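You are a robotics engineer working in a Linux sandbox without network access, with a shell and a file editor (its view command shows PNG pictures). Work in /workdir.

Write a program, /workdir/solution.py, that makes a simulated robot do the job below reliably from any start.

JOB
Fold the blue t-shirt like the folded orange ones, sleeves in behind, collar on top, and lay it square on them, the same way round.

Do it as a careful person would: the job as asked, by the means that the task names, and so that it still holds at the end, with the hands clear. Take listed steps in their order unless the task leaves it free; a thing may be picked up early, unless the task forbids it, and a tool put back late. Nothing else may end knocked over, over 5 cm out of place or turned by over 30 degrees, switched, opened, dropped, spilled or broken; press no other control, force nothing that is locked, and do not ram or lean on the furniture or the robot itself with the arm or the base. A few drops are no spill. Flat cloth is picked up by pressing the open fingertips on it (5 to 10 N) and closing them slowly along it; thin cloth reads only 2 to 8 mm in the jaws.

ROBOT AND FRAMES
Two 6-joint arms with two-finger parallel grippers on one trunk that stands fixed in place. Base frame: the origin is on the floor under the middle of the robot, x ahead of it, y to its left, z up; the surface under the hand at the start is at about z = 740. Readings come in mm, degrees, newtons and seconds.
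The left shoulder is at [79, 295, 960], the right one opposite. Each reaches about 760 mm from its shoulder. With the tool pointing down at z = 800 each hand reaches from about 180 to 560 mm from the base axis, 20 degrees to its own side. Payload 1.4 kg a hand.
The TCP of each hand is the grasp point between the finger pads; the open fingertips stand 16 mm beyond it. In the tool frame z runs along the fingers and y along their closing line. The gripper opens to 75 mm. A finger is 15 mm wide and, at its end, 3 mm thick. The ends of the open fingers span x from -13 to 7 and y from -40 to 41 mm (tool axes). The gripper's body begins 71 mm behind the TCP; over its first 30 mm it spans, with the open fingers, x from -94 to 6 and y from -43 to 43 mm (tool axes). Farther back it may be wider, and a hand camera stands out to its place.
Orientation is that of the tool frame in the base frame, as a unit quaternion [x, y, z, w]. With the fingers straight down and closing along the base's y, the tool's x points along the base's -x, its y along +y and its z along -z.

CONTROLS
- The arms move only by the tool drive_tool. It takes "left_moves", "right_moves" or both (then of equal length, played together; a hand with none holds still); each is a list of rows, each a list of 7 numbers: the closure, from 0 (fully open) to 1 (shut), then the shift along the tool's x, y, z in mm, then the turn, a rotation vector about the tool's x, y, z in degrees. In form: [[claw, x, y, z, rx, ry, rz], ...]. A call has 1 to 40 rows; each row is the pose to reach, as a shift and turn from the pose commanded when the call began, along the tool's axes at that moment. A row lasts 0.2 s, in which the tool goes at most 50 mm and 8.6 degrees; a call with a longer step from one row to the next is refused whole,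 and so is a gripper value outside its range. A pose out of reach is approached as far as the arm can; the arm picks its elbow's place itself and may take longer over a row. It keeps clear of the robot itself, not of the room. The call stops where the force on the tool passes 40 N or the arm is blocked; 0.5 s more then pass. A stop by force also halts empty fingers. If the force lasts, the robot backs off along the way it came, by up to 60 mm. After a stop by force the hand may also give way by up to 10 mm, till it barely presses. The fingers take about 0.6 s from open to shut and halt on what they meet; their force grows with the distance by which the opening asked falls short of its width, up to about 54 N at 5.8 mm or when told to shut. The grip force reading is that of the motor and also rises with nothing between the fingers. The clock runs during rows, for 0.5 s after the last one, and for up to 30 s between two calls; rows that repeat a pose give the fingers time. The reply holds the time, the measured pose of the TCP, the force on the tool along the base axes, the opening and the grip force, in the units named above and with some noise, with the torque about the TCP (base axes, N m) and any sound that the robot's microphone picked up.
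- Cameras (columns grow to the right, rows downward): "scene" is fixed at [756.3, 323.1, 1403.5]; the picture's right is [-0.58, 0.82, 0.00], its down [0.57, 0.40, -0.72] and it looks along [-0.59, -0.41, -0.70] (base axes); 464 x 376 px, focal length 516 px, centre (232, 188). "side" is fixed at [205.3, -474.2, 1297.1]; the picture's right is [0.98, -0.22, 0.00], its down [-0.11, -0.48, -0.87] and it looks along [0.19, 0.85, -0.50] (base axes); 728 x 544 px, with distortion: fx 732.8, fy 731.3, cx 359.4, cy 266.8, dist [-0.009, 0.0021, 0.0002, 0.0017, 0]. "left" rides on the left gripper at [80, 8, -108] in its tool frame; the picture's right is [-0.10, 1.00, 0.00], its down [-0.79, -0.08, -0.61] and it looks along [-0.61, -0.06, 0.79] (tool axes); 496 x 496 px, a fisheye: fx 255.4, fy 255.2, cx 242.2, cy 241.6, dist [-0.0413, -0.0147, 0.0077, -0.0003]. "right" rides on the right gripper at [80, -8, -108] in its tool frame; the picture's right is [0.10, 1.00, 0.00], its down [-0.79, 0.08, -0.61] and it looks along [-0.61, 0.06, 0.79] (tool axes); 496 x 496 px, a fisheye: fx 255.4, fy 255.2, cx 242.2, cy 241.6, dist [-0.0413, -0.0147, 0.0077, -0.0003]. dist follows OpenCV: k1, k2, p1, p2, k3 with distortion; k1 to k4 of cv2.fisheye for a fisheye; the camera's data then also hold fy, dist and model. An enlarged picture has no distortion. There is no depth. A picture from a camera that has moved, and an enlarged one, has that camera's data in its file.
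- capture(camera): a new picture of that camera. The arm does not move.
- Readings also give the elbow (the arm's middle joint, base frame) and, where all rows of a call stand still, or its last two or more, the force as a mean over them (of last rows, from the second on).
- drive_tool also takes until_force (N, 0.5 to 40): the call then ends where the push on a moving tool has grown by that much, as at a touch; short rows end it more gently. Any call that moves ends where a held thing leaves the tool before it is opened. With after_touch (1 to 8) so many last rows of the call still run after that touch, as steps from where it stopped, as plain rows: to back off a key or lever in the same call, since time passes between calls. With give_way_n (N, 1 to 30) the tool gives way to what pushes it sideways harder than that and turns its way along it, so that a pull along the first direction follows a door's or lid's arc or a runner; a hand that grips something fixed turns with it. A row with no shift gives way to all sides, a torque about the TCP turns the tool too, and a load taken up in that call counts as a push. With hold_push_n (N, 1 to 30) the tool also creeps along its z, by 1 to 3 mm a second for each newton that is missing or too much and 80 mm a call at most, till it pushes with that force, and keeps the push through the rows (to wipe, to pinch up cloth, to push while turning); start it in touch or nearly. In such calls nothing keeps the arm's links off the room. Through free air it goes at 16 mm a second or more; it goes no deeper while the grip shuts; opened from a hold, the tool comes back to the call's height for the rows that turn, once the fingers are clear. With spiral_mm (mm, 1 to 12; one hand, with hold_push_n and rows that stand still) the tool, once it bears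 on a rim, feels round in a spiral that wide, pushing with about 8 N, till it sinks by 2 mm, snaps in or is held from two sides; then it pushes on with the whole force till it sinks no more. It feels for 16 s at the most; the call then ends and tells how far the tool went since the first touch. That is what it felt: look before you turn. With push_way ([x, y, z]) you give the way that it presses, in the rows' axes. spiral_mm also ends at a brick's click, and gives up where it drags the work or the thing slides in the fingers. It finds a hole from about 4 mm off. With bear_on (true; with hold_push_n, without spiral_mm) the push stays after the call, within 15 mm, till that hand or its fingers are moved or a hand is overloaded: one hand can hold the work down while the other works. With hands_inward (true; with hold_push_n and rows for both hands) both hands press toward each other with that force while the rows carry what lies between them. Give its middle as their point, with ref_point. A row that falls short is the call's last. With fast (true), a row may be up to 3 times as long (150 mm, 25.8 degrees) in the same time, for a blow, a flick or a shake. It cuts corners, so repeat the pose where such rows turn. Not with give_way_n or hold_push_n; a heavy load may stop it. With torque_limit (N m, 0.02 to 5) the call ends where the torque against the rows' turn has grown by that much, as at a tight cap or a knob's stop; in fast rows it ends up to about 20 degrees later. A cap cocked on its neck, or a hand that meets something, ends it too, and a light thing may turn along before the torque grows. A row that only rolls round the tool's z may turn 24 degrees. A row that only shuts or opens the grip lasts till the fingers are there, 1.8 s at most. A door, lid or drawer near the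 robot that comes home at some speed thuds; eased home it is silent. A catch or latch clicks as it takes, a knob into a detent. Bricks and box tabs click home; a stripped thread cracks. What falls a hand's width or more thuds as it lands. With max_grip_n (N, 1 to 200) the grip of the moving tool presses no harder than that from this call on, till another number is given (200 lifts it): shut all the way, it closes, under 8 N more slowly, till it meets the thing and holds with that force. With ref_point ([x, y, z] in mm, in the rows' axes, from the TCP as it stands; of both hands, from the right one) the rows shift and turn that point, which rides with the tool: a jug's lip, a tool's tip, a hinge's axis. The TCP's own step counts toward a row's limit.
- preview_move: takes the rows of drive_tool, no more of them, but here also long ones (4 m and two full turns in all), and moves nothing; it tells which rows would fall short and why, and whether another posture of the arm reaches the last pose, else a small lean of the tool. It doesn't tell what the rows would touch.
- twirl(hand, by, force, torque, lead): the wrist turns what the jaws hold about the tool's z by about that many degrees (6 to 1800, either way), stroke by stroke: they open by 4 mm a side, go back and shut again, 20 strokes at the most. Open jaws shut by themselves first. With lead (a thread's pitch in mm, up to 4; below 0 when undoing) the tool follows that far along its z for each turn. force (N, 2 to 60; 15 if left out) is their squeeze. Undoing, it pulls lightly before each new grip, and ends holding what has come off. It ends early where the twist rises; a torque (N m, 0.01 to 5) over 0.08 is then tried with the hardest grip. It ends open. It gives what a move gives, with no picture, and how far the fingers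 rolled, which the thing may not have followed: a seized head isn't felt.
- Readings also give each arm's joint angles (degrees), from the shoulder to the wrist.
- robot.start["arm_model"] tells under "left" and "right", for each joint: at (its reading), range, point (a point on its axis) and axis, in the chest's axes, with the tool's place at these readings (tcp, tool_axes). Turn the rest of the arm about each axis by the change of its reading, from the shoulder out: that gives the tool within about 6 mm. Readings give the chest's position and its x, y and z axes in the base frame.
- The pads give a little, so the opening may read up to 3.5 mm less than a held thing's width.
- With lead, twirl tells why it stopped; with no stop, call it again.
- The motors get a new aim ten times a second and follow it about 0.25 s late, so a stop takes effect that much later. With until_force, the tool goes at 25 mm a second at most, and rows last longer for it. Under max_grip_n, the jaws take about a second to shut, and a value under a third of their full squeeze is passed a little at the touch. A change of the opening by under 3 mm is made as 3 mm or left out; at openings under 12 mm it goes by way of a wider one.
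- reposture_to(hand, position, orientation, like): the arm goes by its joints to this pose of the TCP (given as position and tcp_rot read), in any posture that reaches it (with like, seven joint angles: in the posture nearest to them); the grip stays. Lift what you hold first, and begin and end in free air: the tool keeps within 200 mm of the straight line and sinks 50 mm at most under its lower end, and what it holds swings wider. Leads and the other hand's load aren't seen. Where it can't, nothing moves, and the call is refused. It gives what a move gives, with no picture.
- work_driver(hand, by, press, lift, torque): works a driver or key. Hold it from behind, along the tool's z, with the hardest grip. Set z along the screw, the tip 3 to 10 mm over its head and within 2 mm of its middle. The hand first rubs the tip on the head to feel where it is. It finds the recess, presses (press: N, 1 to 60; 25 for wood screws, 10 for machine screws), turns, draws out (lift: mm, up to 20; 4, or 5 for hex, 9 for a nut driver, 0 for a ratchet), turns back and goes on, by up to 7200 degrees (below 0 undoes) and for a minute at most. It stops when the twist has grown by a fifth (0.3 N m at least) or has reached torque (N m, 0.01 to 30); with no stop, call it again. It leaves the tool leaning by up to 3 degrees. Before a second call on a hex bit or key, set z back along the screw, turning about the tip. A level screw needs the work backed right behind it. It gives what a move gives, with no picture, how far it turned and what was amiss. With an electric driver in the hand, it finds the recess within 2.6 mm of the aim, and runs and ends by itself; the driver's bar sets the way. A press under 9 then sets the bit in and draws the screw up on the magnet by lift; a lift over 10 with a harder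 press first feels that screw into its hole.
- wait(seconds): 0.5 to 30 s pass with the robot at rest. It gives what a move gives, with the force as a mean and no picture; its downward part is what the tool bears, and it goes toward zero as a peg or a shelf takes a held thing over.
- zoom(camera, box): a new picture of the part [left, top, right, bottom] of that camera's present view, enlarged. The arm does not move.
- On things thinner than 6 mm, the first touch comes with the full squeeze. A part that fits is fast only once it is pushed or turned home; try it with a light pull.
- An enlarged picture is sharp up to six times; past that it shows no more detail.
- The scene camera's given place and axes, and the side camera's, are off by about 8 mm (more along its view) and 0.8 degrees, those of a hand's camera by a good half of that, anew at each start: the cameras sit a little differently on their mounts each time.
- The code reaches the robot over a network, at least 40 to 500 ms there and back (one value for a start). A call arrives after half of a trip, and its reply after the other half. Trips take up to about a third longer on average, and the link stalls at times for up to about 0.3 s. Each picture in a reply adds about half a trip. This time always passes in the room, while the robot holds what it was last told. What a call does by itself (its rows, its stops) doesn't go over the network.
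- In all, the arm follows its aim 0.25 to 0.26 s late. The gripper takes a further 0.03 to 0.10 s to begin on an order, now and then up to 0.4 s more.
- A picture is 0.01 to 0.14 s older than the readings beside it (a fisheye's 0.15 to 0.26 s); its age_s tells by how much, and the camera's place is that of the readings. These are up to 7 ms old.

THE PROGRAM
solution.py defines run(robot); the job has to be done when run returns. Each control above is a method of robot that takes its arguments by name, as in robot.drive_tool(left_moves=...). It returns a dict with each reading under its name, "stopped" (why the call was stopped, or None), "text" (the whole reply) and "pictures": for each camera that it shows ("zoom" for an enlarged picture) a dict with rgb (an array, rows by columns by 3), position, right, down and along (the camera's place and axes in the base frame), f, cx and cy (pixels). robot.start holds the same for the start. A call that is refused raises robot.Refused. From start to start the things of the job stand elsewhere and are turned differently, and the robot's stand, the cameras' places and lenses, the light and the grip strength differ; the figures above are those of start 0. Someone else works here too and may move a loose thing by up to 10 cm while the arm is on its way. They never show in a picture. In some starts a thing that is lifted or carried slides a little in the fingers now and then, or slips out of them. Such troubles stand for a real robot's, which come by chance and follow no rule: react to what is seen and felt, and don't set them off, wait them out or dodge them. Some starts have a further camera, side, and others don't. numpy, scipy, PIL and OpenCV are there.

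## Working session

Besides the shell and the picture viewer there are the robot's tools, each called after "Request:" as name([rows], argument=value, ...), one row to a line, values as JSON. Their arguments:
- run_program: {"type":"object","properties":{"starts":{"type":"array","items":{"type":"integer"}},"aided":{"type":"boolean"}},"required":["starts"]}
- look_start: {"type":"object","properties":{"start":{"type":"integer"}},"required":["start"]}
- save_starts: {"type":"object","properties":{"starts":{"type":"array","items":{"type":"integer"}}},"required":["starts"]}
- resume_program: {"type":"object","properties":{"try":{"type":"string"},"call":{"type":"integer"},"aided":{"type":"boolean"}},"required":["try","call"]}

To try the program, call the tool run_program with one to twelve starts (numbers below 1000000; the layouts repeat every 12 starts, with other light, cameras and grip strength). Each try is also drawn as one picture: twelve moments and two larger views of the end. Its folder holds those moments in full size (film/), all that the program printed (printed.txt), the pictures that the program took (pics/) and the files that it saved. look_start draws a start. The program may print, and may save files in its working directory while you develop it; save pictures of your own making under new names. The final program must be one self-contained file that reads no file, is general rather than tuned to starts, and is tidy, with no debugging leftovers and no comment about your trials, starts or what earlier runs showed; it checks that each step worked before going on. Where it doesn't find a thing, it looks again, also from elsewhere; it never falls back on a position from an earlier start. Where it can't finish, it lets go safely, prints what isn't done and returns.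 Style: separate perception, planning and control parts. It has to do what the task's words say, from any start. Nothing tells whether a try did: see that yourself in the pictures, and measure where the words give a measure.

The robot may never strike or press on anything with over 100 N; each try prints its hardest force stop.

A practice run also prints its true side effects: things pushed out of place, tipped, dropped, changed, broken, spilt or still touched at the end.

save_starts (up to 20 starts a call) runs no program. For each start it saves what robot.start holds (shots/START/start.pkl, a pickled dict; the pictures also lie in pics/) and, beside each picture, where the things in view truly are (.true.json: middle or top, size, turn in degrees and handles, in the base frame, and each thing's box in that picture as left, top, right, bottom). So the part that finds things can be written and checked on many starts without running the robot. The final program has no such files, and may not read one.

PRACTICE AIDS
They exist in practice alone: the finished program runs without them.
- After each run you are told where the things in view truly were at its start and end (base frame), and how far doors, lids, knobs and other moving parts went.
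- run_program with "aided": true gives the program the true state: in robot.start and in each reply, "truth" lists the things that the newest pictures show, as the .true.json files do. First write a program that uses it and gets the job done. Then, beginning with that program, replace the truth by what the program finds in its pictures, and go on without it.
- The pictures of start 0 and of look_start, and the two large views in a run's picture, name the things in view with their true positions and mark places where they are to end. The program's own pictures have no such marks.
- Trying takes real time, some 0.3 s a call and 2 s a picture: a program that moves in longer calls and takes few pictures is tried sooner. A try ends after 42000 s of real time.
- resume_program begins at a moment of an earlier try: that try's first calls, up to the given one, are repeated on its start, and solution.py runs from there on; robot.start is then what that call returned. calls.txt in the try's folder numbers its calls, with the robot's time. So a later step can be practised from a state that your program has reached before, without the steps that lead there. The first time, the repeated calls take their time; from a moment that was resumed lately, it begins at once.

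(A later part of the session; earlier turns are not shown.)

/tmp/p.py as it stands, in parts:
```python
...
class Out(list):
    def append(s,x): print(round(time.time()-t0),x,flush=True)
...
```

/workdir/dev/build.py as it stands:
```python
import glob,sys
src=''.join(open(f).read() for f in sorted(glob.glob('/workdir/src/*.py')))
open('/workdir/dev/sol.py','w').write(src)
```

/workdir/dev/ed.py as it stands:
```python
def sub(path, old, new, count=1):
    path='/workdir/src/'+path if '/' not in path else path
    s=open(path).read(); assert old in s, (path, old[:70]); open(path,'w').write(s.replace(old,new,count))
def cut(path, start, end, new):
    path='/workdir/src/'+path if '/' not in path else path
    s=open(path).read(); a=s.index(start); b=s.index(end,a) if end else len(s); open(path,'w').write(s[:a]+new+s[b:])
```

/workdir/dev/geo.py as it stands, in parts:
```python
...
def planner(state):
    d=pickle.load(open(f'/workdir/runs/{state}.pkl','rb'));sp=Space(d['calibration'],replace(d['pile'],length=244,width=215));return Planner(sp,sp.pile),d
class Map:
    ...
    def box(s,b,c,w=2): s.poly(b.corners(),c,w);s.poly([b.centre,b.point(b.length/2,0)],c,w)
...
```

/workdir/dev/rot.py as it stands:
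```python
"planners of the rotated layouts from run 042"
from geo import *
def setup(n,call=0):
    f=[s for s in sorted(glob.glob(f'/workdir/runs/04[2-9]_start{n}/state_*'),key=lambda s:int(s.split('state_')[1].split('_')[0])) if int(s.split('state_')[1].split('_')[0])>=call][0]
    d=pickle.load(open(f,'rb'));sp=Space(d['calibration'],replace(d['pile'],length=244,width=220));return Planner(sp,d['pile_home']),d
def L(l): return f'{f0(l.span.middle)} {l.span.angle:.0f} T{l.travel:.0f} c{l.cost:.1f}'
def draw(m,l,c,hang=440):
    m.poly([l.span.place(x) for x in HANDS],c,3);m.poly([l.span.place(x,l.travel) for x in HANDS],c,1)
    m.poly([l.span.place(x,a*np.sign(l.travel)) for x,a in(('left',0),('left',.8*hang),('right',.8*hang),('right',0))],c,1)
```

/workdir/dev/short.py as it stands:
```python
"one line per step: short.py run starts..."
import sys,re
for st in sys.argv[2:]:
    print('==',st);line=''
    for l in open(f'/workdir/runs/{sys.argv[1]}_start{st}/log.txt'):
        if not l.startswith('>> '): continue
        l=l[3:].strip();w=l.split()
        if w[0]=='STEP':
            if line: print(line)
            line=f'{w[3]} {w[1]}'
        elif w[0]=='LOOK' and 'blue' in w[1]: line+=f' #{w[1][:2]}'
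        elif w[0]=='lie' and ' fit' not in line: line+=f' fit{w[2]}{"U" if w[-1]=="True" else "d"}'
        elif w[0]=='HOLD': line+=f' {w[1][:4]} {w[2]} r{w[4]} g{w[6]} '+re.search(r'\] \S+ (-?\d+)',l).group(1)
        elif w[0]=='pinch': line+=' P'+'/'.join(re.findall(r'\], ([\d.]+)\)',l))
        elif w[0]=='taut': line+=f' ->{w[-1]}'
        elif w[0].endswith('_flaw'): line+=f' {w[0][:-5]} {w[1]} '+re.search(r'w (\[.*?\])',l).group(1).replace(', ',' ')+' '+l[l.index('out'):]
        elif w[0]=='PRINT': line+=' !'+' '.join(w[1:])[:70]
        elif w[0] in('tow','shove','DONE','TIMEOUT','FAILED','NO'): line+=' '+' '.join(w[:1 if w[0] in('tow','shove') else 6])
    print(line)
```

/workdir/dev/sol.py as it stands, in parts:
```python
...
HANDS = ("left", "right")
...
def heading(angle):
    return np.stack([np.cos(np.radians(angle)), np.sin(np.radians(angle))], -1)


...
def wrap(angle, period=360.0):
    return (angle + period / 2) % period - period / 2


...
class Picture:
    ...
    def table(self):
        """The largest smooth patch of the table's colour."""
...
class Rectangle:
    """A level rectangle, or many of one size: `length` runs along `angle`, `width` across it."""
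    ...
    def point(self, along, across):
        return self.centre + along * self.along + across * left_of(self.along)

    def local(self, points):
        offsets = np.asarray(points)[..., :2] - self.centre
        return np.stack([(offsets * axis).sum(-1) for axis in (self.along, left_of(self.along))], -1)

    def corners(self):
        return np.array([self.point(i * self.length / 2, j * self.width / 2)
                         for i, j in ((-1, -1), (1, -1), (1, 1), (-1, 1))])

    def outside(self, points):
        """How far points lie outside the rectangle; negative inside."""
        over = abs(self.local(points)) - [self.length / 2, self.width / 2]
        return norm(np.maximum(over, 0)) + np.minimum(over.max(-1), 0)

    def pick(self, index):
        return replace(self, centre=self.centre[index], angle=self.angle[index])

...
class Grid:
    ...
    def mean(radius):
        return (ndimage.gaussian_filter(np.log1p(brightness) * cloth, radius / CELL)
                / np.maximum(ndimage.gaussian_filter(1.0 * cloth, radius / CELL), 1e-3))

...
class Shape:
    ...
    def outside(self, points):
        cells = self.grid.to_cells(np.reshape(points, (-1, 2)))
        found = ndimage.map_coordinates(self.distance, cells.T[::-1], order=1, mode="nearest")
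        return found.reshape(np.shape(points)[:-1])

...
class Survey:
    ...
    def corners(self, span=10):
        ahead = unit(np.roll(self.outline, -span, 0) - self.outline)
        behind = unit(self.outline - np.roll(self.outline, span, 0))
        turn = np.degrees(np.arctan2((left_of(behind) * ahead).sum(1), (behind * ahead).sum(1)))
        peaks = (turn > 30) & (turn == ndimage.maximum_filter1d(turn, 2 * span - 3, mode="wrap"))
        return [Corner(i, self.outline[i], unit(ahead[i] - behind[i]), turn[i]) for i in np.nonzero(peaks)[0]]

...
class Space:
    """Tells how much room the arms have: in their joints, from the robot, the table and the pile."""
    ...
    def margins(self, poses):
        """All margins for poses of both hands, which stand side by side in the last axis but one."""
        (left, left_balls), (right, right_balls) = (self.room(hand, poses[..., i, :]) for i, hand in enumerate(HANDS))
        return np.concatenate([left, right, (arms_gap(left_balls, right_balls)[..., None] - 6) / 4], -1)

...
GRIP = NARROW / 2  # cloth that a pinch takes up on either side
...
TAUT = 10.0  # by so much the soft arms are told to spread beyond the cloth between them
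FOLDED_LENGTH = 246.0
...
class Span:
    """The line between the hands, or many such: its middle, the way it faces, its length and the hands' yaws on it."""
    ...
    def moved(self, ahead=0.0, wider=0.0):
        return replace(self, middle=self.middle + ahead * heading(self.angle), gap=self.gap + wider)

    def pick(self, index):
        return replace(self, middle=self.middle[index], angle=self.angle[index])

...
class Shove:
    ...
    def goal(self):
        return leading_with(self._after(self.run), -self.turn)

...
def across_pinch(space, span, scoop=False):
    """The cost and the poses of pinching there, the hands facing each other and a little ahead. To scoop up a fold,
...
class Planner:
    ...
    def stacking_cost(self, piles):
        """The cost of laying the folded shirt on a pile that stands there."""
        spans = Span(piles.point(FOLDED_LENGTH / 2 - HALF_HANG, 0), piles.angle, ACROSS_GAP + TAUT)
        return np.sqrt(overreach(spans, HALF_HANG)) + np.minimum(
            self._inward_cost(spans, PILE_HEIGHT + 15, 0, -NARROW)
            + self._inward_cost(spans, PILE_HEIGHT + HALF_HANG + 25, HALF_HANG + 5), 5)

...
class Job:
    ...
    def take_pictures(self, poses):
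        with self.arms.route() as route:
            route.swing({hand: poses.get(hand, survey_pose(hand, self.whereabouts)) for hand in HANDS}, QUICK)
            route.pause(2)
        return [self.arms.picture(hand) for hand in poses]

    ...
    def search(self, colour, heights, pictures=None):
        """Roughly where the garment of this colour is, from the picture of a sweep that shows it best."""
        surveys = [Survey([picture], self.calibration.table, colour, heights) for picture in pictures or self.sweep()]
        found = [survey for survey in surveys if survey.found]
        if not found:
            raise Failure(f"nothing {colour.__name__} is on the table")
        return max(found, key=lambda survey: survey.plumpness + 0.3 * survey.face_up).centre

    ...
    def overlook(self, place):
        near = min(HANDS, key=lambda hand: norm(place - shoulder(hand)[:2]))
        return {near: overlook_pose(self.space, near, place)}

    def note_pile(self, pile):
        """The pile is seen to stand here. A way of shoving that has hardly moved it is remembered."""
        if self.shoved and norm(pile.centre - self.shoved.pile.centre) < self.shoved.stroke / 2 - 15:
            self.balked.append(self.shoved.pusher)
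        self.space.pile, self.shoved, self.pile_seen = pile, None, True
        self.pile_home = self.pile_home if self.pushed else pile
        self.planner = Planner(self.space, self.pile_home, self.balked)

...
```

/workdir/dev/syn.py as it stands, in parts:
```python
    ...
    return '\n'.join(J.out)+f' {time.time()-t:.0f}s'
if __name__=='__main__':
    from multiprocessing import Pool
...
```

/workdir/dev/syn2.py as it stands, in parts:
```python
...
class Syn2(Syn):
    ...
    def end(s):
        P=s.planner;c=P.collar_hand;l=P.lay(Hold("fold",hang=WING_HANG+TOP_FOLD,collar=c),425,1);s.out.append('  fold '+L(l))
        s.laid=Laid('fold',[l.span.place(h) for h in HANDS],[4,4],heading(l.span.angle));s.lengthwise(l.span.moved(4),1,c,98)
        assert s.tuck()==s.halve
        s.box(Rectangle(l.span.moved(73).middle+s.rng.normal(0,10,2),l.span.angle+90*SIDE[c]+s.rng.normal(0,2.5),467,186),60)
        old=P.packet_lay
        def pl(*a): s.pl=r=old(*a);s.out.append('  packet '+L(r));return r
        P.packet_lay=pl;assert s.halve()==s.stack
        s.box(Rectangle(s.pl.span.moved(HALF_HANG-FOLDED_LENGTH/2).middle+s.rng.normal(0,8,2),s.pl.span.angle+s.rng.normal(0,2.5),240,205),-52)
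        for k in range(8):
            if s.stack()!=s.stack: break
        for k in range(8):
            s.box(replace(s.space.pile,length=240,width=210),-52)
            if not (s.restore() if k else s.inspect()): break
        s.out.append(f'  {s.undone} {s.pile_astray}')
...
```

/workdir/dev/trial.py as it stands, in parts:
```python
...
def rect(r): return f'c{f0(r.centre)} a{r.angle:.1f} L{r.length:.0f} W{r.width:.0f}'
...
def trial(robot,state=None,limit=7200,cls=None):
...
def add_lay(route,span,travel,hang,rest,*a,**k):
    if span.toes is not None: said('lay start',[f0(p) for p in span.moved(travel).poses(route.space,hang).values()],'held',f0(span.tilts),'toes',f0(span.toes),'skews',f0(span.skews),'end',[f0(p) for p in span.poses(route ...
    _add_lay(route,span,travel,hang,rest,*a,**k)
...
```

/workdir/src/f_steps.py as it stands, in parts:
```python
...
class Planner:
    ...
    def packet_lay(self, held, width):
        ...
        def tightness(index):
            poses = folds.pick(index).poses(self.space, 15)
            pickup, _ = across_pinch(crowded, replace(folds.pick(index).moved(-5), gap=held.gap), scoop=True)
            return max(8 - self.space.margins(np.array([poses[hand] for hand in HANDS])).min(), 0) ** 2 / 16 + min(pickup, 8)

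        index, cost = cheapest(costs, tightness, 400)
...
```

```bash
cd /workdir/dev; export OMP_NUM_THREADS=1; grep -n -A4 "def setup" hh.py | cut -c1-260; python3 shoves.py 042 | grep -E "_1(28|40|25)"; grep -h "^>> shove" ../runs/042_start140/log.txt | cut -c1-220
```

```text
8:def setup(n):
9-    d=pickle.load(open(f'/workdir/runs/{ST[n]}.pkl','rb'));home=d['pile']
10-    if n==5: d=pickle.load(open(sorted(glob.glob('/workdir/runs/040_start89/state_*'))[-1],'rb'));d['pile']=replace(d['pile'],width=220)
11-    sp=Space(d['calibration'],d['pile']);return Planner(sp,home),d
12-def L(l): return f'{f0(l.span.middle)} {l.span.angle:.0f} T{l.travel:.0f} c{l.cost:.1f}'
042_125 Dr t45 l0 side-96 r629-619 [590, 72, 31]->[631, -14, 31] err [-33, 72, 1]
042_125 Dr t45 l0 side-96 r628-621 [598, 58, 32]->[637, -23, 32] err [-24, 58, 4]
042_125 Dr t45 l0 side-102 r628-624 [613, 35, 36]->[661, -75, 36] err [-21, 44, -2]
042_125 Dr t45 l0 side-96 r620-635 [640, -31, 34]->[682, -110, 34] err [-7, -4, 12]
042_125 Pr t-12 l-22 side-84 r563-619 [675, -114, 45]->[757, -180, 45] err [-35, 37, -91]
042_125 Dr t55 l0 side173 r664-636 [722, -143, -46]->[672, -59, -37]
042_125 Dl t55 l0 side108 r682-677 [672, -59, -37]->[701, 26, -37] err [-29, -132, 81]
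042_125 Pr t-12 l-22 side-87 r557-606 [672, -106, 44]->[755, -170, 49] err [-14, 0, -5]
042_128 Pr t-12 l22 side-5 r397-478 [105, -693, -31]->[210, -712, -2] STOP7:45 err [-106, 16, -30]
042_128 Pr t-12 l10 side2 r425-480 [104, -696, -32]->[201, -697, -5] STOP12:40 err [-66, 16, -23]
042_128 Pr t-12 l22 side-2 r407-495 [135, -681, -28]->[253, -675, 10] STOP8:62
042_140 Pr t-12 l10 side-3 r406-468 [106, -688, -31]->[198, -698, -5] err [-1, 12, 4]
042_140 Pr t-12 l10 side2 r466-500 [197, -686, -1]->[299, -627, 37] err [-11, 14, 4]
042_140 Pr t-14 l0 side-0 r433-383 [288, -613, 40]->[460, -387, 53] err [12, -9, 6]
042_140 Pr t-12 l10 side25 r389-349 [472, -396, 59]->[525, -290, 32] err [4, -14, -2]
042_140 Pr t-14 l0 side-90 r453-529 [530, -307, 29]->[512, -618, 0] err [44, -1, 0]
>> shove Pusher(hand='right', width=0, tilt=-12, lean=10, cost=1.0) from c[106, -688] a-31.0 L243 W223 to c[198, -698] a-5.4 L243 W223 goal c[383, -513] a71.3 L243 W223 [-41, -683, 740, -210, -12, 10] [79, -763, 740, -18
>> shove Pusher(hand='right', width=0, tilt=-12, lean=10, cost=1.0) from c[197, -686] a-1.4 L240 W223 to c[299, -627] a36.8 L240 W223 goal c[344, -518] a74.9 L240 W223 [68, -761, 740, -181, -12, 10] [262, -760, 740, -139
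>> shove Pusher(hand='right', width=75.0, tilt=-14, lean=0, cost=0.0) from c[288, -613] a40.3 L234 W224 to c[460, -387] a53.2 L234 W224 goal c[460, -387] a53.2 L234 W224 [206, -709, 740, -140, -14, 0] [409, -489, 740, -1
>> shove Pusher(hand='right', width=0, tilt=-12, lean=10, cost=1.0) from c[472, -396] a58.9 L235 W221 to c[525, -290] a31.7 L235 W221 goal c[525, -290] a31.7 L235 W221 [408, -503, 740, -121, -12, 10] [425, -342, 740, -11
>> shove Pusher(hand='right', width=75.0, tilt=-14, lean=0, cost=0.0) from c[530, -307] a29.1 L235 W214 to c[512, -618] a0.4 L235 W214 goal c[512, -618] a0.4 L235 W214 [518, -183, 740, 119, -14, 0] [560, -516, 740, 89, -
```

```bash
cd /workdir/dev; export OMP_NUM_THREADS=1; python3 short.py 042 140 | sed -n '30,60p' | cut -c1-200; grep -h "truth" ../runs/042_start140/log.txt | tail -4 | cut -c1-250; cat > /tmp/g.py <<'EOF'
import sys;sys.path.insert(0,'/workdir/dev')
from rot import *
I=[]
for n,call in((124,0),(125,0),(140,0)):
    P,d=setup(n,call);m=Map(P,.32);m.box(P.pile_home,(0,0,0),1);I.append(m.im)
cv2.imwrite('/tmp/m.png',np.hstack(I))
EOF
python3 /tmp/g.py
```

```text
426 spread #28 #29 #30 fit522U fold 1.5 r0 g-1.0 395 P3.6/3.8
452 tuck #31 fit833U !flaws [0.8 0.2 0.2 0. 0.8] 2.0 -27.0
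458 spread fit833U seam 2.1 r1 g-1.0 389 P2.7/4.0 ->432
470 spread #32 #33 #34 fit542U fold 1.3 r0 g-1.0 397 P5.0/5.5
496 tuck #35 fit794U !flaws [0.7 0.3 0.1 0. 0.6] -12.0 -16.0 P3.8/3.1
506 halve #36 strip 0.56 [199 188 187 191 197] out 14 fill 0.92 print [59, -7] crease 0 P8.4/6.3
516 stack #37 packet 0.75 [199 201 216 222 213] out 9 fill 0.89 print [-52, -16] crease 25 shove
530 stack #39 packet 0.76 [199 200 216 222 211] out 9 fill 0.89 print [-53, -16] crease 31 shove
546 stack #41 packet 0.77 [199 202 216 222 210] out 9 fill 0.88 print [-53, -16] crease 44 shove
562 stack #43 packet 0.74 [201 203 217 222 212] out 8 fill 0.89 print [-52, -16] crease 56 shove
576 stack #45 packet 0.75 [200 200 214 220 206] out 9 fill 0.89 print [-53, -16] crease 44 P7.6/7.6
590 inspect #47 packet 1.16 [193 213 233 243 206] out 15 fill 0.85 print [-65, -16] crease 144 packet 1.03 [193 213 233 243 206] out 15 fill 0.85 print [-65, -16] crease 144 !inspect: the folded shirt
596 inspect #48 packet 1.15 [194 214 236 243 202] out 15 fill 0.85 print [-65, -16] crease 131 packet 1.03 [194 214 236 243 202] out 15 fill 0.85 print [-65, -16] crease 131 !inspect: the folded shirt
602 inspect #49 packet 1.16 [193 212 234 243 201] out 16 fill 0.84 print [-65, -16] crease 112 packet 1.06 [193 212 234 243 201] out 16 fill 0.84 print [-65, -16] crease 112 !inspect: the folded shirt
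608 spread #50
614 fetch P6.3
620 spread #51 #52 shove
648 spread #55 #56 fit297U NO HOLD
660 fetch P9.0
668 spread #57 fit338d hem 4.9 r0 g0.0 275 P6.1/9.2 ->339
686 spread #58 fit91d NO HOLD
692 fetch P5.0
698 spread #59 fit326U outl 5.7 r0 g-0.0 360 P8.0/5.2 ->365
714 spread #60 fit328U outl 5.4 r0 g0.0 345 P3.6/4.2 ->391
732 spread #61 fit249d outl 5.1 r0 g0.0 415 P5.2/4.4 ->488
750 spread #62 fit497U outl 5.8 r0 g0.0 434 P4.2/4.2 ->503
768 spread #63 fit367U hem 2.8 r0 g-0.0 289 P3.6/6.9 ->289
784 spread #64 fit677d seam 1.9 r2 g-1.0 370 P3.4/3.6 ->362 TIMEOUT
>> truth [('blue t-s', [529, -320, 794], None, None), ('folded o', [535, -317, 771], -61.0, 0), ('folded o', [537, -314, 750], -63.0, 0)]
>> truth [('blue t-s', [529, -320, 794], None, None), ('folded o', [535, -317, 771], -61.0, 0), ('folded o', [537, -314, 750], -63.0, 0)]
>> truth [('blue t-s', [116, -563, 762], None, None)]
>> truth [('blue t-s', [116, -563, 762], None, None), ('folded o', [545, -627, 771], -92.0, 0), ('folded o', [547, -626, 750], -94.0, 0)]
```

View /tmp/m.png

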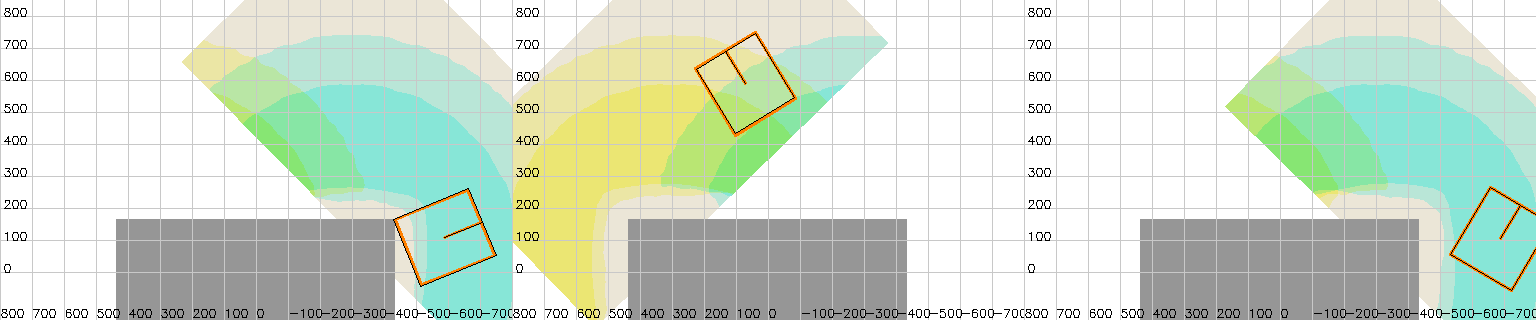

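```bash
cd /workdir/runs; nproc; for d in 042_start*; do python3 - $d <<'EOF'
import sys,re
tot=0;last=0;pics=0
for l in open(sys.argv[1]+'/log.txt'):
    m=re.search(r'real=(\d+)(?:/(\d+))?',l)
    if m and l[0]=='#':
        if m.group(2): tot+=int(m.group(1));last=int(m.group(2))
        else: pics+=int(m.group(1))
print(sys.argv[1],'total',last,'drive',tot,'pics',pics,'rest',last-tot-pics,'holds',open(sys.argv[1]+'/log.txt').read().count('>> HOLD'))
EOF
done
```

```text
2
042_start120 total 2390 drive 1844 pics 50 rest 496 holds 5
042_start121 total 2988 drive 2285 pics 64 rest 639 holds 6
042_start122 total 4790 drive 3825 pics 100 rest 865 holds 13
042_start124 total 9023 drive 7949 pics 148 rest 926 holds 34
042_start125 total 9328 drive 7958 pics 160 rest 1210 holds 34
042_start126 total 3495 drive 2834 pics 52 rest 609 holds 10
042_start127 total 5654 drive 4598 pics 103 rest 953 holds 15
042_start128 total 9025 drive 7621 pics 173 rest 1231 holds 34
042_start131 total 3311 drive 2498 pics 68 rest 745 holds 8
042_start136 total 9036 drive 7664 pics 156 rest 1216 holds 35
042_start137 total 9179 drive 7955 pics 250 rest 974 holds 43
042_start140 total 9074 drive 7283 pics 246 rest 1545 holds 32
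```

```bash
cd /workdir/dev; export OMP_NUM_THREADS=1; cat > syn3.py <<'EOF'
"end game dry run from run 042+ states, with noisy pushes: syn3.py start[:call[:seed]].."
import syn,rot
from syn2 import *
class Out(list):
    def append(s,x): print(round(time.time()-s.t0),x,flush=True)
class Syn3(Syn2):
    def look_at_pile(s,p):
        s.take_pictures(s.overlook(p));s.slip=np.zeros(2);s.note_pile(replace(s.space.pile,length=243,width=217))
    def shove(s,t):
        P=s.planner;Job.shove(s,t);e=t.end;s.space.pile=e=replace(e,centre=e.centre+s.rng.normal(0,8,2),angle=e.angle+s.rng.normal(0,4))
        p=t.pusher;s.out.append(f'   {type(p).__name__[0]}{p.hand[0]} t{p.tilt} l{getattr(p,"lean",0)} side{t.turn} -> {f0(e.centre)} {e.angle:.0f} goal {f0(t.goal.centre)} {t.goal.angle:.0f} stackcost {P.stacking_cost(e).item():.1f}')
for a in sys.argv[1:] if __name__=='__main__' else ():
    n,call,seed=(list(map(int,a.split(':')))+[0,0])[:3];syn.setup=lambda _:rot.setup(n,call);sol.print=lambda *a:0
    J=Syn3(n,n+seed);J.out=Out();J.out.t0=time.time();J.pushed=call>0;J.out.append(f'== {a} home {rect(J.pile_home)} berth {rect(J.planner.berth)}')
    trial.said=lambda *a:a[0]=='lay start' and 0
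    try: J.end()
    except Exception: J.out.append(traceback.format_exc(limit=-1))
EOF
(timeout 560 python3 syn3.py 124 137:170 > /tmp/a1.txt 2>&1) & timeout 560 python3 syn3.py 140 > /tmp/a2.txt 2>&1; wait; cut -c1-170 /tmp/a1.txt /tmp/a2.txt
```

```text
32 == 124 home c[109, -588] a-67.8 L255 W224 berth c[369, -278] a-20.0 L255 W224
49   fold [340, -200] -5 T360 c4.8
49    pinch [[501, -16, -87, 30], [459, -440, -97, 0]] skews [8, 2]
53   packet [500, -60] 35 T234 c4.5
54    pinch [[342, -206, -13, 40], [460, -213, 2, -10]] skews [-10, -5]
58    Pr t-14 l0 side90 -> [328, -495] -23 goal [401, -266] 20 stackcost 9.1
61    Pr t-14 l0 side90 -> [366, -264] 14 goal [381, -264] 10 stackcost 5.0
64    Pr t-14 l0 side-90 -> [398, -354] 21 goal [399, -347] 18 stackcost 1.1
65 Traceback (most recent call last):
  File "/workdir/dev/sol.py", line 2171, in stacking
    raise Unreachable("the folded shirt is out of reach")
sol.Unreachable: the folded shirt is out of reach

63 == 137:170 home c[607, 71] a30.8 L243 W221 berth c[643, -32] a43.8 L374 W284
82   fold [340, 200] 5 T360 c2.8
82    pinch [[465, 425, 94, 0], [486, 0, 84, 20]] skews [1, 9]
90   packet [320, 220] 0 T234 c1.4
90    pinch [[472, 214, -3, -5], [351, 209, 12, 35]] skews [-5, -10]
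134    Dr t45 l0 side90 -> [683, -83] 29 goal [582, -12] 22 stackcost 9.0
258    Dr t45 l0 side90 -> [597, 3] 27 goal [600, 3] 23 stackcost 1.5
258    pinch [[329, 292, -85, 40], [317, 154, 70, 20]] skews [10, 15]
261    Pr t-12 l33 side90 -> [568, 56] 25 goal [589, 62] 24 stackcost 1.4
262    Pl t-14 l0 side0 -> [594, 71] 26 goal [608, 76] 27 stackcost 6.9
264   None False
17 == 140 home c[105, -688] a-30.7 L243 W223 berth c[461, -353] a27.9 L243 W223
37   fold [340, -200] -5 T360 c2.3
38    pinch [[491, 7, -97, 25], [449, -417, -97, 0]] skews [-2, 2]
43   packet [420, -80] 30 T234 c1.1
44    pinch [[378, -230, -14, 45], [497, -238, -4, 0]] skews [-10, 0]
85    Pr t-12 l22 side0 -> [177, -698] -2 goal [400, -528] 76 stackcost 10.6
142    Pr t-12 l22 side0 -> [263, -672] 35 goal [344, -504] 89 stackcost 9.2
221    Pr t-8 l0 side0 -> [364, -537] 50 goal [452, -388] 66 stackcost 7.1
280    Pr t-14 l0 side0 -> [420, -398] 48 goal [422, -398] 50 stackcost 5.5
356    Pr t-12 l10 side0 -> [473, -313] 23 goal [478, -312] 29 stackcost 0.9
358    pinch [[380, -28, -47, 40], [445, -150, 113, 20]] skews [15, 5]
361    Pr t-12 l10 side-90 -> [461, -410] 1 goal [284, -541] -67 stackcost 8.1
362    Pr t-8 l0 side90 -> [469, -335] -14 goal [463, -337] -16 stackcost 7.7
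364    Pr t-8 l0 side-90 -> [307, -528] -22 goal [121, -703] -37 stackcost 9.4
366    Pr t-14 l0 side-90 -> [109, -693] -48 goal [107, -684] -45 stackcost 12.2
367   None False
```

```bash
cd /workdir/dev; export OMP_NUM_THREADS=1; cat > /tmp/g.py <<'EOF'
import sys;sys.path.insert(0,'/workdir/dev')
from rot import *
P,d=setup(int(sys.argv[1]),0);sp=Space(P.space.calibration)
ys=np.arange(60,-400,-20)
for a in map(int,sys.argv[2:]):
    print('angle',a,'pickup cost at span middle | stacking cost of pile with that span;  y from 60 by -20')
    for x in range(560,239,-20):
        r=''
        for y in ys:
            S=Span(np.array([x,y],float),a,128);c=min(across_pinch(sp,S.moved(ah,w),True)[0] for ah,w in((0,0),(7,15)));r+='.' if c==np.inf else str(min(int(c),9))
        q=''
        for y in ys:
            R=Rectangle(np.array([x,y])+(HALF_HANG-FOLDED_LENGTH/2)*heading(a),a,244,215);c=P.stacking_cost(R).item();q+='.' if c>3 else ('o' if P.table.outside(R.corners()).max()>5 else str(int(c)))
        print(x,r,' ',q)
EOF
(python3 /tmp/g.py 124 -20 0 > /tmp/a1.txt) & python3 /tmp/g.py 124 20 40 60 > /tmp/a2.txt; wait; cat /tmp/a1.txt /tmp/a2.txt
```

```text
angle -20 pickup cost at span middle | stacking cost of pile with that span;  y from 60 by -20
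560 1001111................   .......................
540 .100000111.............   ooo....................
520 ..1000000111...........   oooo1..................
500 ...1000000011..........   ooooo11................
480 ....10000000011........   oooooo11...............
460 .....10000000011.......   ooooooo111.............
440 ......10000000011......   oooooooo111............
420 .......10000000001.....   ooooooooo111...........
400 ........10000000011....   oooooooooo111..........
380 .........10000000011...   ooooooooooo011.........
360 ..........10000000012..   oooooooooooo011........
340 ...........1000000001..   ooooooooooooo011.......
320 ............1000000011.   oooooooooooooo011......
300 .............100000001.   ooooooooooooooo112.....
280 ..............100000001   .......................
260 ...............22111111   .......................
240 .....................22   .......................
angle 0 pickup cost at span middle | stacking cost of pile with that span;  y from 60 by -20
560 .0000000000112.........   .......................
540 ..0000000000011........   oooo222................
520 ...0000000000011.......   ooooo1111..............
500 ....0000000000011......   oooooo1111.............
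480 .....0000000000011.....   ooooooo00111...........
460 ......0000000000011....   oooooooo00011..........
440 .......0000000000011...   ooooooooo000112........
420 ........000000000001...   oooooooooo000111.......
400 .........000000000001..   ooooooooooo000012......
380 ..........000000000011.   oooooooooooo000011.....
360 ...........00000000001.   ooooooooooooo000012....
340 ............00000000011   oooooooooooooo00001....
320 .............0000000001   ooooooooooooooo00001...
300 ..............000000001   oooooooooooooooo00001..
280 ...............00000000   .........ooooooo.......
260 ................0000000   .......................
240 .......................   .......................
angle 20 pickup cost at span middle | stacking cost of pile with that span;  y from 60 by -20
560 ..00000000000112.......   .......222.............
540 ...00000000000011......   ....o2222222...........
520 ....00000000000011.....   ..oooo11111111.........
500 .....0000000000001.....   ooooooo000001111.......
480 ......0000000000001....   oooooooo000000011......
460 .......0000000000001...   ooooooooo0000000111....
440 ........0000000000011..   oooooooooo0000000011...
420 .........000000000001..   ooooooooooo0000000011..
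400 ..........000000000011.   oooooooooooo0000000011.
380 ...........00000000001.   ooooooooooooo0000000011
360 ............00000000011   oooooooooooooo000000001
340 .............0000000001   ooooooooooooooo00000000
320 ..............000000001   oooooooooooooooo0000000
300 ...............00000001   oooooooooooooooo.......
280 ................1111112   ...........oo..........
260 .......................   .......................
240 .......................   .......................
angle 40 pickup cost at span middle | stacking cost of pile with that span;  y from 60 by -20
560 ...........33322.......   ........2111111122.....
540 .........22211111......   ......1111111111111....
520 ......321110000011.....   ....oo11100000000011...
500 .....1100000000001.....   ...oooo0000000000000...
480 ......0000000000001....   .ooooooo0000000000000..
460 .......0000000000012...   ooooooooo000000000000..
440 ........000000000001...   oooooooooo000000000001.
420 .........000000000012..   ooooooooooo00000000000.
400 ..........00000000011..   oooooooooooo0000000000.
380 ...........0000000011..   ooooooooooooo0000000002
360 ............0000000122.   oooooooooooooo00000000.
340 .............111111122.   ooooooooooooooo001.....
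320 .......................   ooooooooooooooo........
300 .......................   ooooooooooooooo........
280 .......................   ooooooooooooo..........
260 .......................   .......................
240 .......................   .......................
angle 60 pickup cost at span middle | stacking cost of pile with that span;  y from 60 by -20
560 ........54.3233........   ........1111001........
540 .......43221112........   ......oo1100000........
520 .....32221111122.......   ....ooooo0000002.......
500 .....21111111112.......   ...ooooooo000001.......
480 ......11000011123......   ..ooooooooo00000.......
460 .......1000011112......   oooooooooooo0000.......
440 ........1000111123.....   ooooooooooooo000.......
420 .........100111123.....   oooooooooooooo002......
400 ..........10111113.....   ooooooooooooooo01......
380 ...........2122223.....   oooooooooooooooo0......
360 .............33........   oooooooooooooo.........
340 .......................   oooooooooooooo.........
320 .......................   ooooooooooooooo........
300 .......................   ooooooooooooooo........
280 .......................   ooooooooooooooo........
260 .......................   ....oooooooo...........
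240 .......................   .......................
```

```bash
cd /workdir/dev; export OMP_NUM_THREADS=1; cat > /tmp/g.py <<'EOF'
import sys,re,glob;sys.path.insert(0,'/workdir/dev')
from sol import *
for d in sorted(glob.glob('/workdir/runs/04[02]_start*')):
    lay=None
    for l in open(d+'/log.txt'):
        if l.startswith('>> packet lay'): m=re.search(r'(\[.*?\]) (\S+) (\S+) (\S+)',l);lay=Rectangle(np.array(eval(m.group(1)),float),float(m.group(2)),1,1);c=m.group(4);st=None
        if l.startswith('>> STEP'): st=l.split()[2]
        if l.startswith('>> frame') and lay and st=='stack':
            m=re.search(r'c(\[.*?\]) a(\S+) L(\d+) W(\d+)',l);B=Rectangle(np.array(eval(m.group(1)),float),*map(float,m.groups()[1:]))
            print(d[-12:],lay.centre,lay.angle,c,'pickup off',np.round(lay.local(B.point(GRIP+8-B.length/2,0))),round(float(wrap(B.angle-lay.angle))),B.length,B.width);lay=None
EOF
python3 /tmp/g.py
```

```text
/040_start84 [320. 180.] 5.0 0.7 pickup off [-19.   2.] 0 244.0 219.0
/040_start85 [300. 200.] 5.0 1.0 pickup off [-21.   5.] -4 247.0 189.0
/040_start87 [320. 200.] 0.0 0.8 pickup off [-16.  -4.] 5 235.0 212.0
/040_start90 [320. 140.] 15.0 0.9 pickup off [-9. 22.] -8 239.0 223.0
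/040_start90 [340.  80.] 25.0 0.6 pickup off [-22.   7.] 1 231.0 220.0
/040_start91 [320. 160.] 5.0 0.8 pickup off [-21.  -2.] 1 234.0 212.0
/040_start93 [320. 140.] 0.0 0.9 pickup off [-11.   4.] -1 231.0 190.0
/040_start94 [320. 160.] 5.0 1.0 pickup off [-15.   0.] 0 231.0 199.0
/040_start95 [320. 180.] 5.0 0.7 pickup off [-12.   9.] -9 227.0 209.0
042_start120 [320. 200.] 0.0 0.9 pickup off [-20.  11.] -2 237.0 209.0
042_start121 [320. 240.] -5.0 0.9 pickup off [-24.   1.] 0 248.0 204.0
042_start122 [340. 200.] -5.0 1.0 pickup off [-27.  12.] 1 251.0 208.0
042_start122 [340. 180.] 0.0 1.1 pickup off [-26.   3.] 3 244.0 185.0
042_start124 [500. -60.] 30.0 4.7 pickup off [ 5. 10.] -4 256.0 216.0
042_start124 [500. -80.] 45.0 4.9 pickup off [-15.  -1.] 1 236.0 205.0
042_start125 [320. 280.] -5.0 2.0 pickup off [-20.   3.] -4 233.0 199.0
042_start125 [320. 200.] 0.0 1.3 pickup off [-19.  -0.] 0 238.0 212.0
042_start125 [320. 200.] 5.0 1.1 pickup off [-19.   1.] 2 238.0 213.0
042_start126 [340. 180.] 0.0 1.1 pickup off [-9.  8.] -2 253.0 195.0
042_start127 [320. 160.] 5.0 0.9 pickup off [-23.  19.] 1 242.0 219.0
042_start127 [300. 240.] -5.0 0.9 pickup off [-19.   0.] 0 249.0 194.0
042_start128 [440. -60.] 30.0 1.3 pickup off [-21.   3.] -2 235.0 211.0
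042_start131 [300. 220.] 0.0 0.8 pickup off [-30.   1.] -1 244.0 187.0
042_start136 [500. -60.] 35.0 4.4 pickup off [-15.  -1.] -8 250.0 218.0
042_start137 [320. 220.] 0.0 1.5 pickup off [-15.  -4.] 0 242.0 197.0
042_start137 [320. 200.] 10.0 1.5 pickup off [-7. -3.] -1 245.0 224.0
042_start140 [420. -80.] 30.0 1.1 pickup off [-20.  11.] -1 236.0 213.0
```

```bash
cd /workdir/dev; export OMP_NUM_THREADS=1; cat > /tmp/e.py <<'EOF'
from ed import *
sub('f_steps.py','''            poses = folds.pick(index).poses(self.space, 15)
            pickup, _ = across_pinch(crowded, replace(folds.pick(index).moved(-5), gap=held.gap), scoop=True)
            return max(8 - self.space.margins(np.array([poses[hand] for hand in HANDS])).min(), 0) ** 2 / 16 + min(pickup, 8)
''','''            span = folds.pick(index)
            poses = np.array(list(span.poses(self.space, 15).values()))
            pickups = [across_pinch(crowded, span.moved(*off), scoop=True)[0] for off in ((-12, -TAUT), (-32, 15))]
            return max(8 - self.space.margins(poses).min(), 0) ** 2 / 16 + np.minimum(pickups, 12).mean()
''')
sub('/workdir/dev/syn2.py','HALF_HANG-FOLDED_LENGTH/2).middle+s.rng.normal(0,8,2)','HALF_HANG-19-FOLDED_LENGTH/2).middle+s.rng.normal(0,6,2)')
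EOF
PYTHONPATH=. python3 /tmp/e.py; python3 build.py; (timeout 560 python3 syn3.py 124 124:0:1 124:0:2 120 > /tmp/a1.txt 2>&1) & timeout 560 python3 syn3.py 136 136:0:1 136:0:2 127 > /tmp/a2.txt 2>&1; wait; cut -c1-170 /tmp/a1.txt /tmp/a2.txt | grep -v "fold\|^$"
```

```text
33 == 124 home c[109, -588] a-67.8 L255 W224 berth c[369, -278] a-20.0 L255 W224
52    pinch [[501, -16, -87, 30], [459, -440, -97, 0]] skews [8, 2]
57   packet [500, -60] 30 T234 c4.5
58    pinch [[342, -206, -13, 40], [460, -213, 2, -10]] skews [-10, -5]
63    Pr t-14 l0 side90 -> [313, -511] -27 goal [399, -311] 11 stackcost 9.4
65    Pr t-14 l0 side90 -> [366, -299] 7 goal [381, -300] 3 stackcost 5.1
73    Pr t-14 l0 side-90 -> [387, -423] 6 goal [388, -417] 2 stackcost 7.2
79    Pr t-14 l0 side90 -> [390, -300] 16 goal [382, -303] 11 stackcost 0.3
79 Traceback (most recent call last):
  File "/workdir/dev/sol.py", line 2172, in stacking
32 == 124:0:1 home c[109, -588] a-67.8 L255 W224 berth c[369, -278] a-20.0 L255 W224
51    pinch [[474, -37, -95, 30], [443, -461, 85, 0]] skews [-1, 1]
57   packet [500, -60] 35 T234 c4.6
58    pinch [[348, -219, -6, 40], [467, -233, -1, -5]] skews [0, -5]
62    Pr t-14 l0 side90 -> [295, -517] -34 goal [399, -311] 11 stackcost 9.6
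77    Pr t-14 l0 side90 -> [382, -302] 8 goal [392, -304] 9 stackcost 0.8
77    pinch [[443, -16, -48, 40], [517, -133, 97, 5]] skews [10, 25]
80    Pr t-14 l0 side-90 -> [300, -498] -31 goal [106, -594] -71 stackcost 9.2
82    Pr t-14 l0 side-90 -> [120, -596] -70 goal [118, -595] -69 stackcost 11.2
84   None False
33 == 124:0:2 home c[109, -588] a-67.8 L255 W224 berth c[369, -278] a-20.0 L255 W224
52    pinch [[482, -1, -90, 20], [488, -426, -90, 0]] skews [-1, 1]
58   packet [500, -60] 35 T234 c4.6
59    pinch [[361, -227, -14, 40], [481, -235, 6, -5]] skews [-10, -10]
63    Pr t-14 l0 side90 -> [318, -503] -35 goal [401, -281] 17 stackcost 9.5
70    Pr t-14 l0 side90 -> [399, -290] 18 goal [394, -285] 20 stackcost 0.0
70    pinch [[453, -17, -50, 40], [532, -130, 110, 20]] skews [5, 15]
73    Pr t-14 l0 side90 -> [361, -248] 16 goal [373, -236] 21 stackcost 5.0
75    Pr t-14 l0 side-90 -> [287, -471] -23 goal [115, -580] -65 stackcost 8.3
77    Pr t-14 l0 side-90 -> [107, -590] -70 goal [110, -597] -74 stackcost 11.1
78   None False
27 == 120 home c[535, -318] a-2.3 L241 W211 berth c[508, -110] a16.8 L241 W211
61    pinch [[443, 393, 100, 0], [506, -28, 90, 25]] skews [2, 8]
82   packet [320, 160] 5 T234 c0.7
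99   packet [320, 160] 5 T234 c0.6
100    pinch [[466, 192, 3, -5], [341, 175, 13, 30]] skews [-5, -5]
111    Pr t-12 l10 side90 -> [530, -233] 15 goal [504, -142] 22 stackcost 1.1
111    pinch [[295, 238, -72, 20], [302, 99, 78, 45]] skews [15, 15]
113    Pr t-8 l0 side-90 -> [549, -328] 4 goal [547, -321] 7 stackcost 8.0
115   None False
36 == 136 home c[112, -586] a-67.3 L255 W223 berth c[369, -270] a-22.9 L255 W223
55    pinch [[487, -20, -92, 25], [481, -444, -92, 0]] skews [-1, 1]
60   packet [500, -60] 30 T234 c4.6
61    pinch [[368, -205, -5, 45], [486, -216, -5, -5]] skews [0, 0]
65    Pr t-14 l0 side90 -> [310, -495] -26 goal [399, -306] 12 stackcost 9.0
68    Pr t-14 l0 side90 -> [372, -287] -3 goal [373, -297] 2 stackcost 0.7
69    pinch [[442, -1, -44, 45], [513, -120, 101, 20]] skews [15, 20]
72    Pr t-14 l0 side-90 -> [326, -478] -39 goal [188, -589] -72 stackcost 9.4
73    Pr t-14 l0 side-90 -> [123, -586] -77 goal [120, -593] -72 stackcost 11.2
75   None False
36 == 136:0:1 home c[112, -586] a-67.3 L255 W223 berth c[369, -270] a-22.9 L255 W223
54    pinch [[492, -17, -96, 30], [457, -441, -96, 0]] skews [-2, 2]
60   packet [500, -60] 30 T234 c4.6
61    pinch [[352, -216, -7, 45], [471, -231, -7, -5]] skews [0, 0]
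65    Pr t-14 l0 side90 -> [322, -485] -32 goal [399, -306] 12 stackcost 9.2
74    Pr t-14 l0 side90 -> [385, -305] 7 goal [388, -304] 4 stackcost 0.6
74    pinch [[453, -3, -50, 45], [511, -129, 100, 20]] skews [15, 15]
77    Pr t-14 l0 side-90 -> [282, -500] -30 goal [121, -591] -69 stackcost 9.0
79    Pr t-14 l0 side-90 -> [101, -602] -67 goal [115, -597] -66 stackcost 11.2
81   None False
36 == 136:0:2 home c[112, -586] a-67.3 L255 W223 berth c[369, -270] a-22.9 L255 W223
55    pinch [[488, -18, -98, 30], [443, -442, -98, 0]] skews [-2, 2]
60   packet [540, -40] -15 T184 c4.5
61    pinch [[342, -228, -13, 40], [461, -234, 7, -5]] skews [-10, -10]
65    Pr t-14 l0 side90 -> [313, -476] -24 goal [401, -276] 17 stackcost 8.7
68    Pr t-14 l0 side90 -> [404, -294] 9 goal [393, -286] 14 stackcost 0.4
68    pinch [[543, 38, -93, 40], [500, -94, 57, 25]] skews [15, 15]
71    Pr t-14 l0 side-90 -> [318, -506] -34 goal [119, -593] -73 stackcost 9.6
73    Pr t-14 l0 side-90 -> [118, -586] -76 goal [117, -595] -75 stackcost 11.2
75   None False
14 == 127 home c[422, -412] a-11.2 L244 W213 berth c[426, -188] a9.2 L244 W213
63    pinch [[429, 366, -79, 0], [499, -54, -79, 0]] skews [1, -1]
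110   packet [320, 200] 0 T234 c0.6
111    pinch [[463, 161, 19, -10], [347, 132, 14, 40]] skews [5, 0]
115    Pr t-14 l0 side90 -> [420, -184] 7 goal [426, -188] 9 stackcost 0.0
115    pinch [[310, 263, -76, 40], [308, 124, 74, 20]] skews [15, 15]
118    Pr t-14 l0 side-90 -> [430, -402] -12 goal [433, -408] -13 stackcost 8.2
120   None False
```

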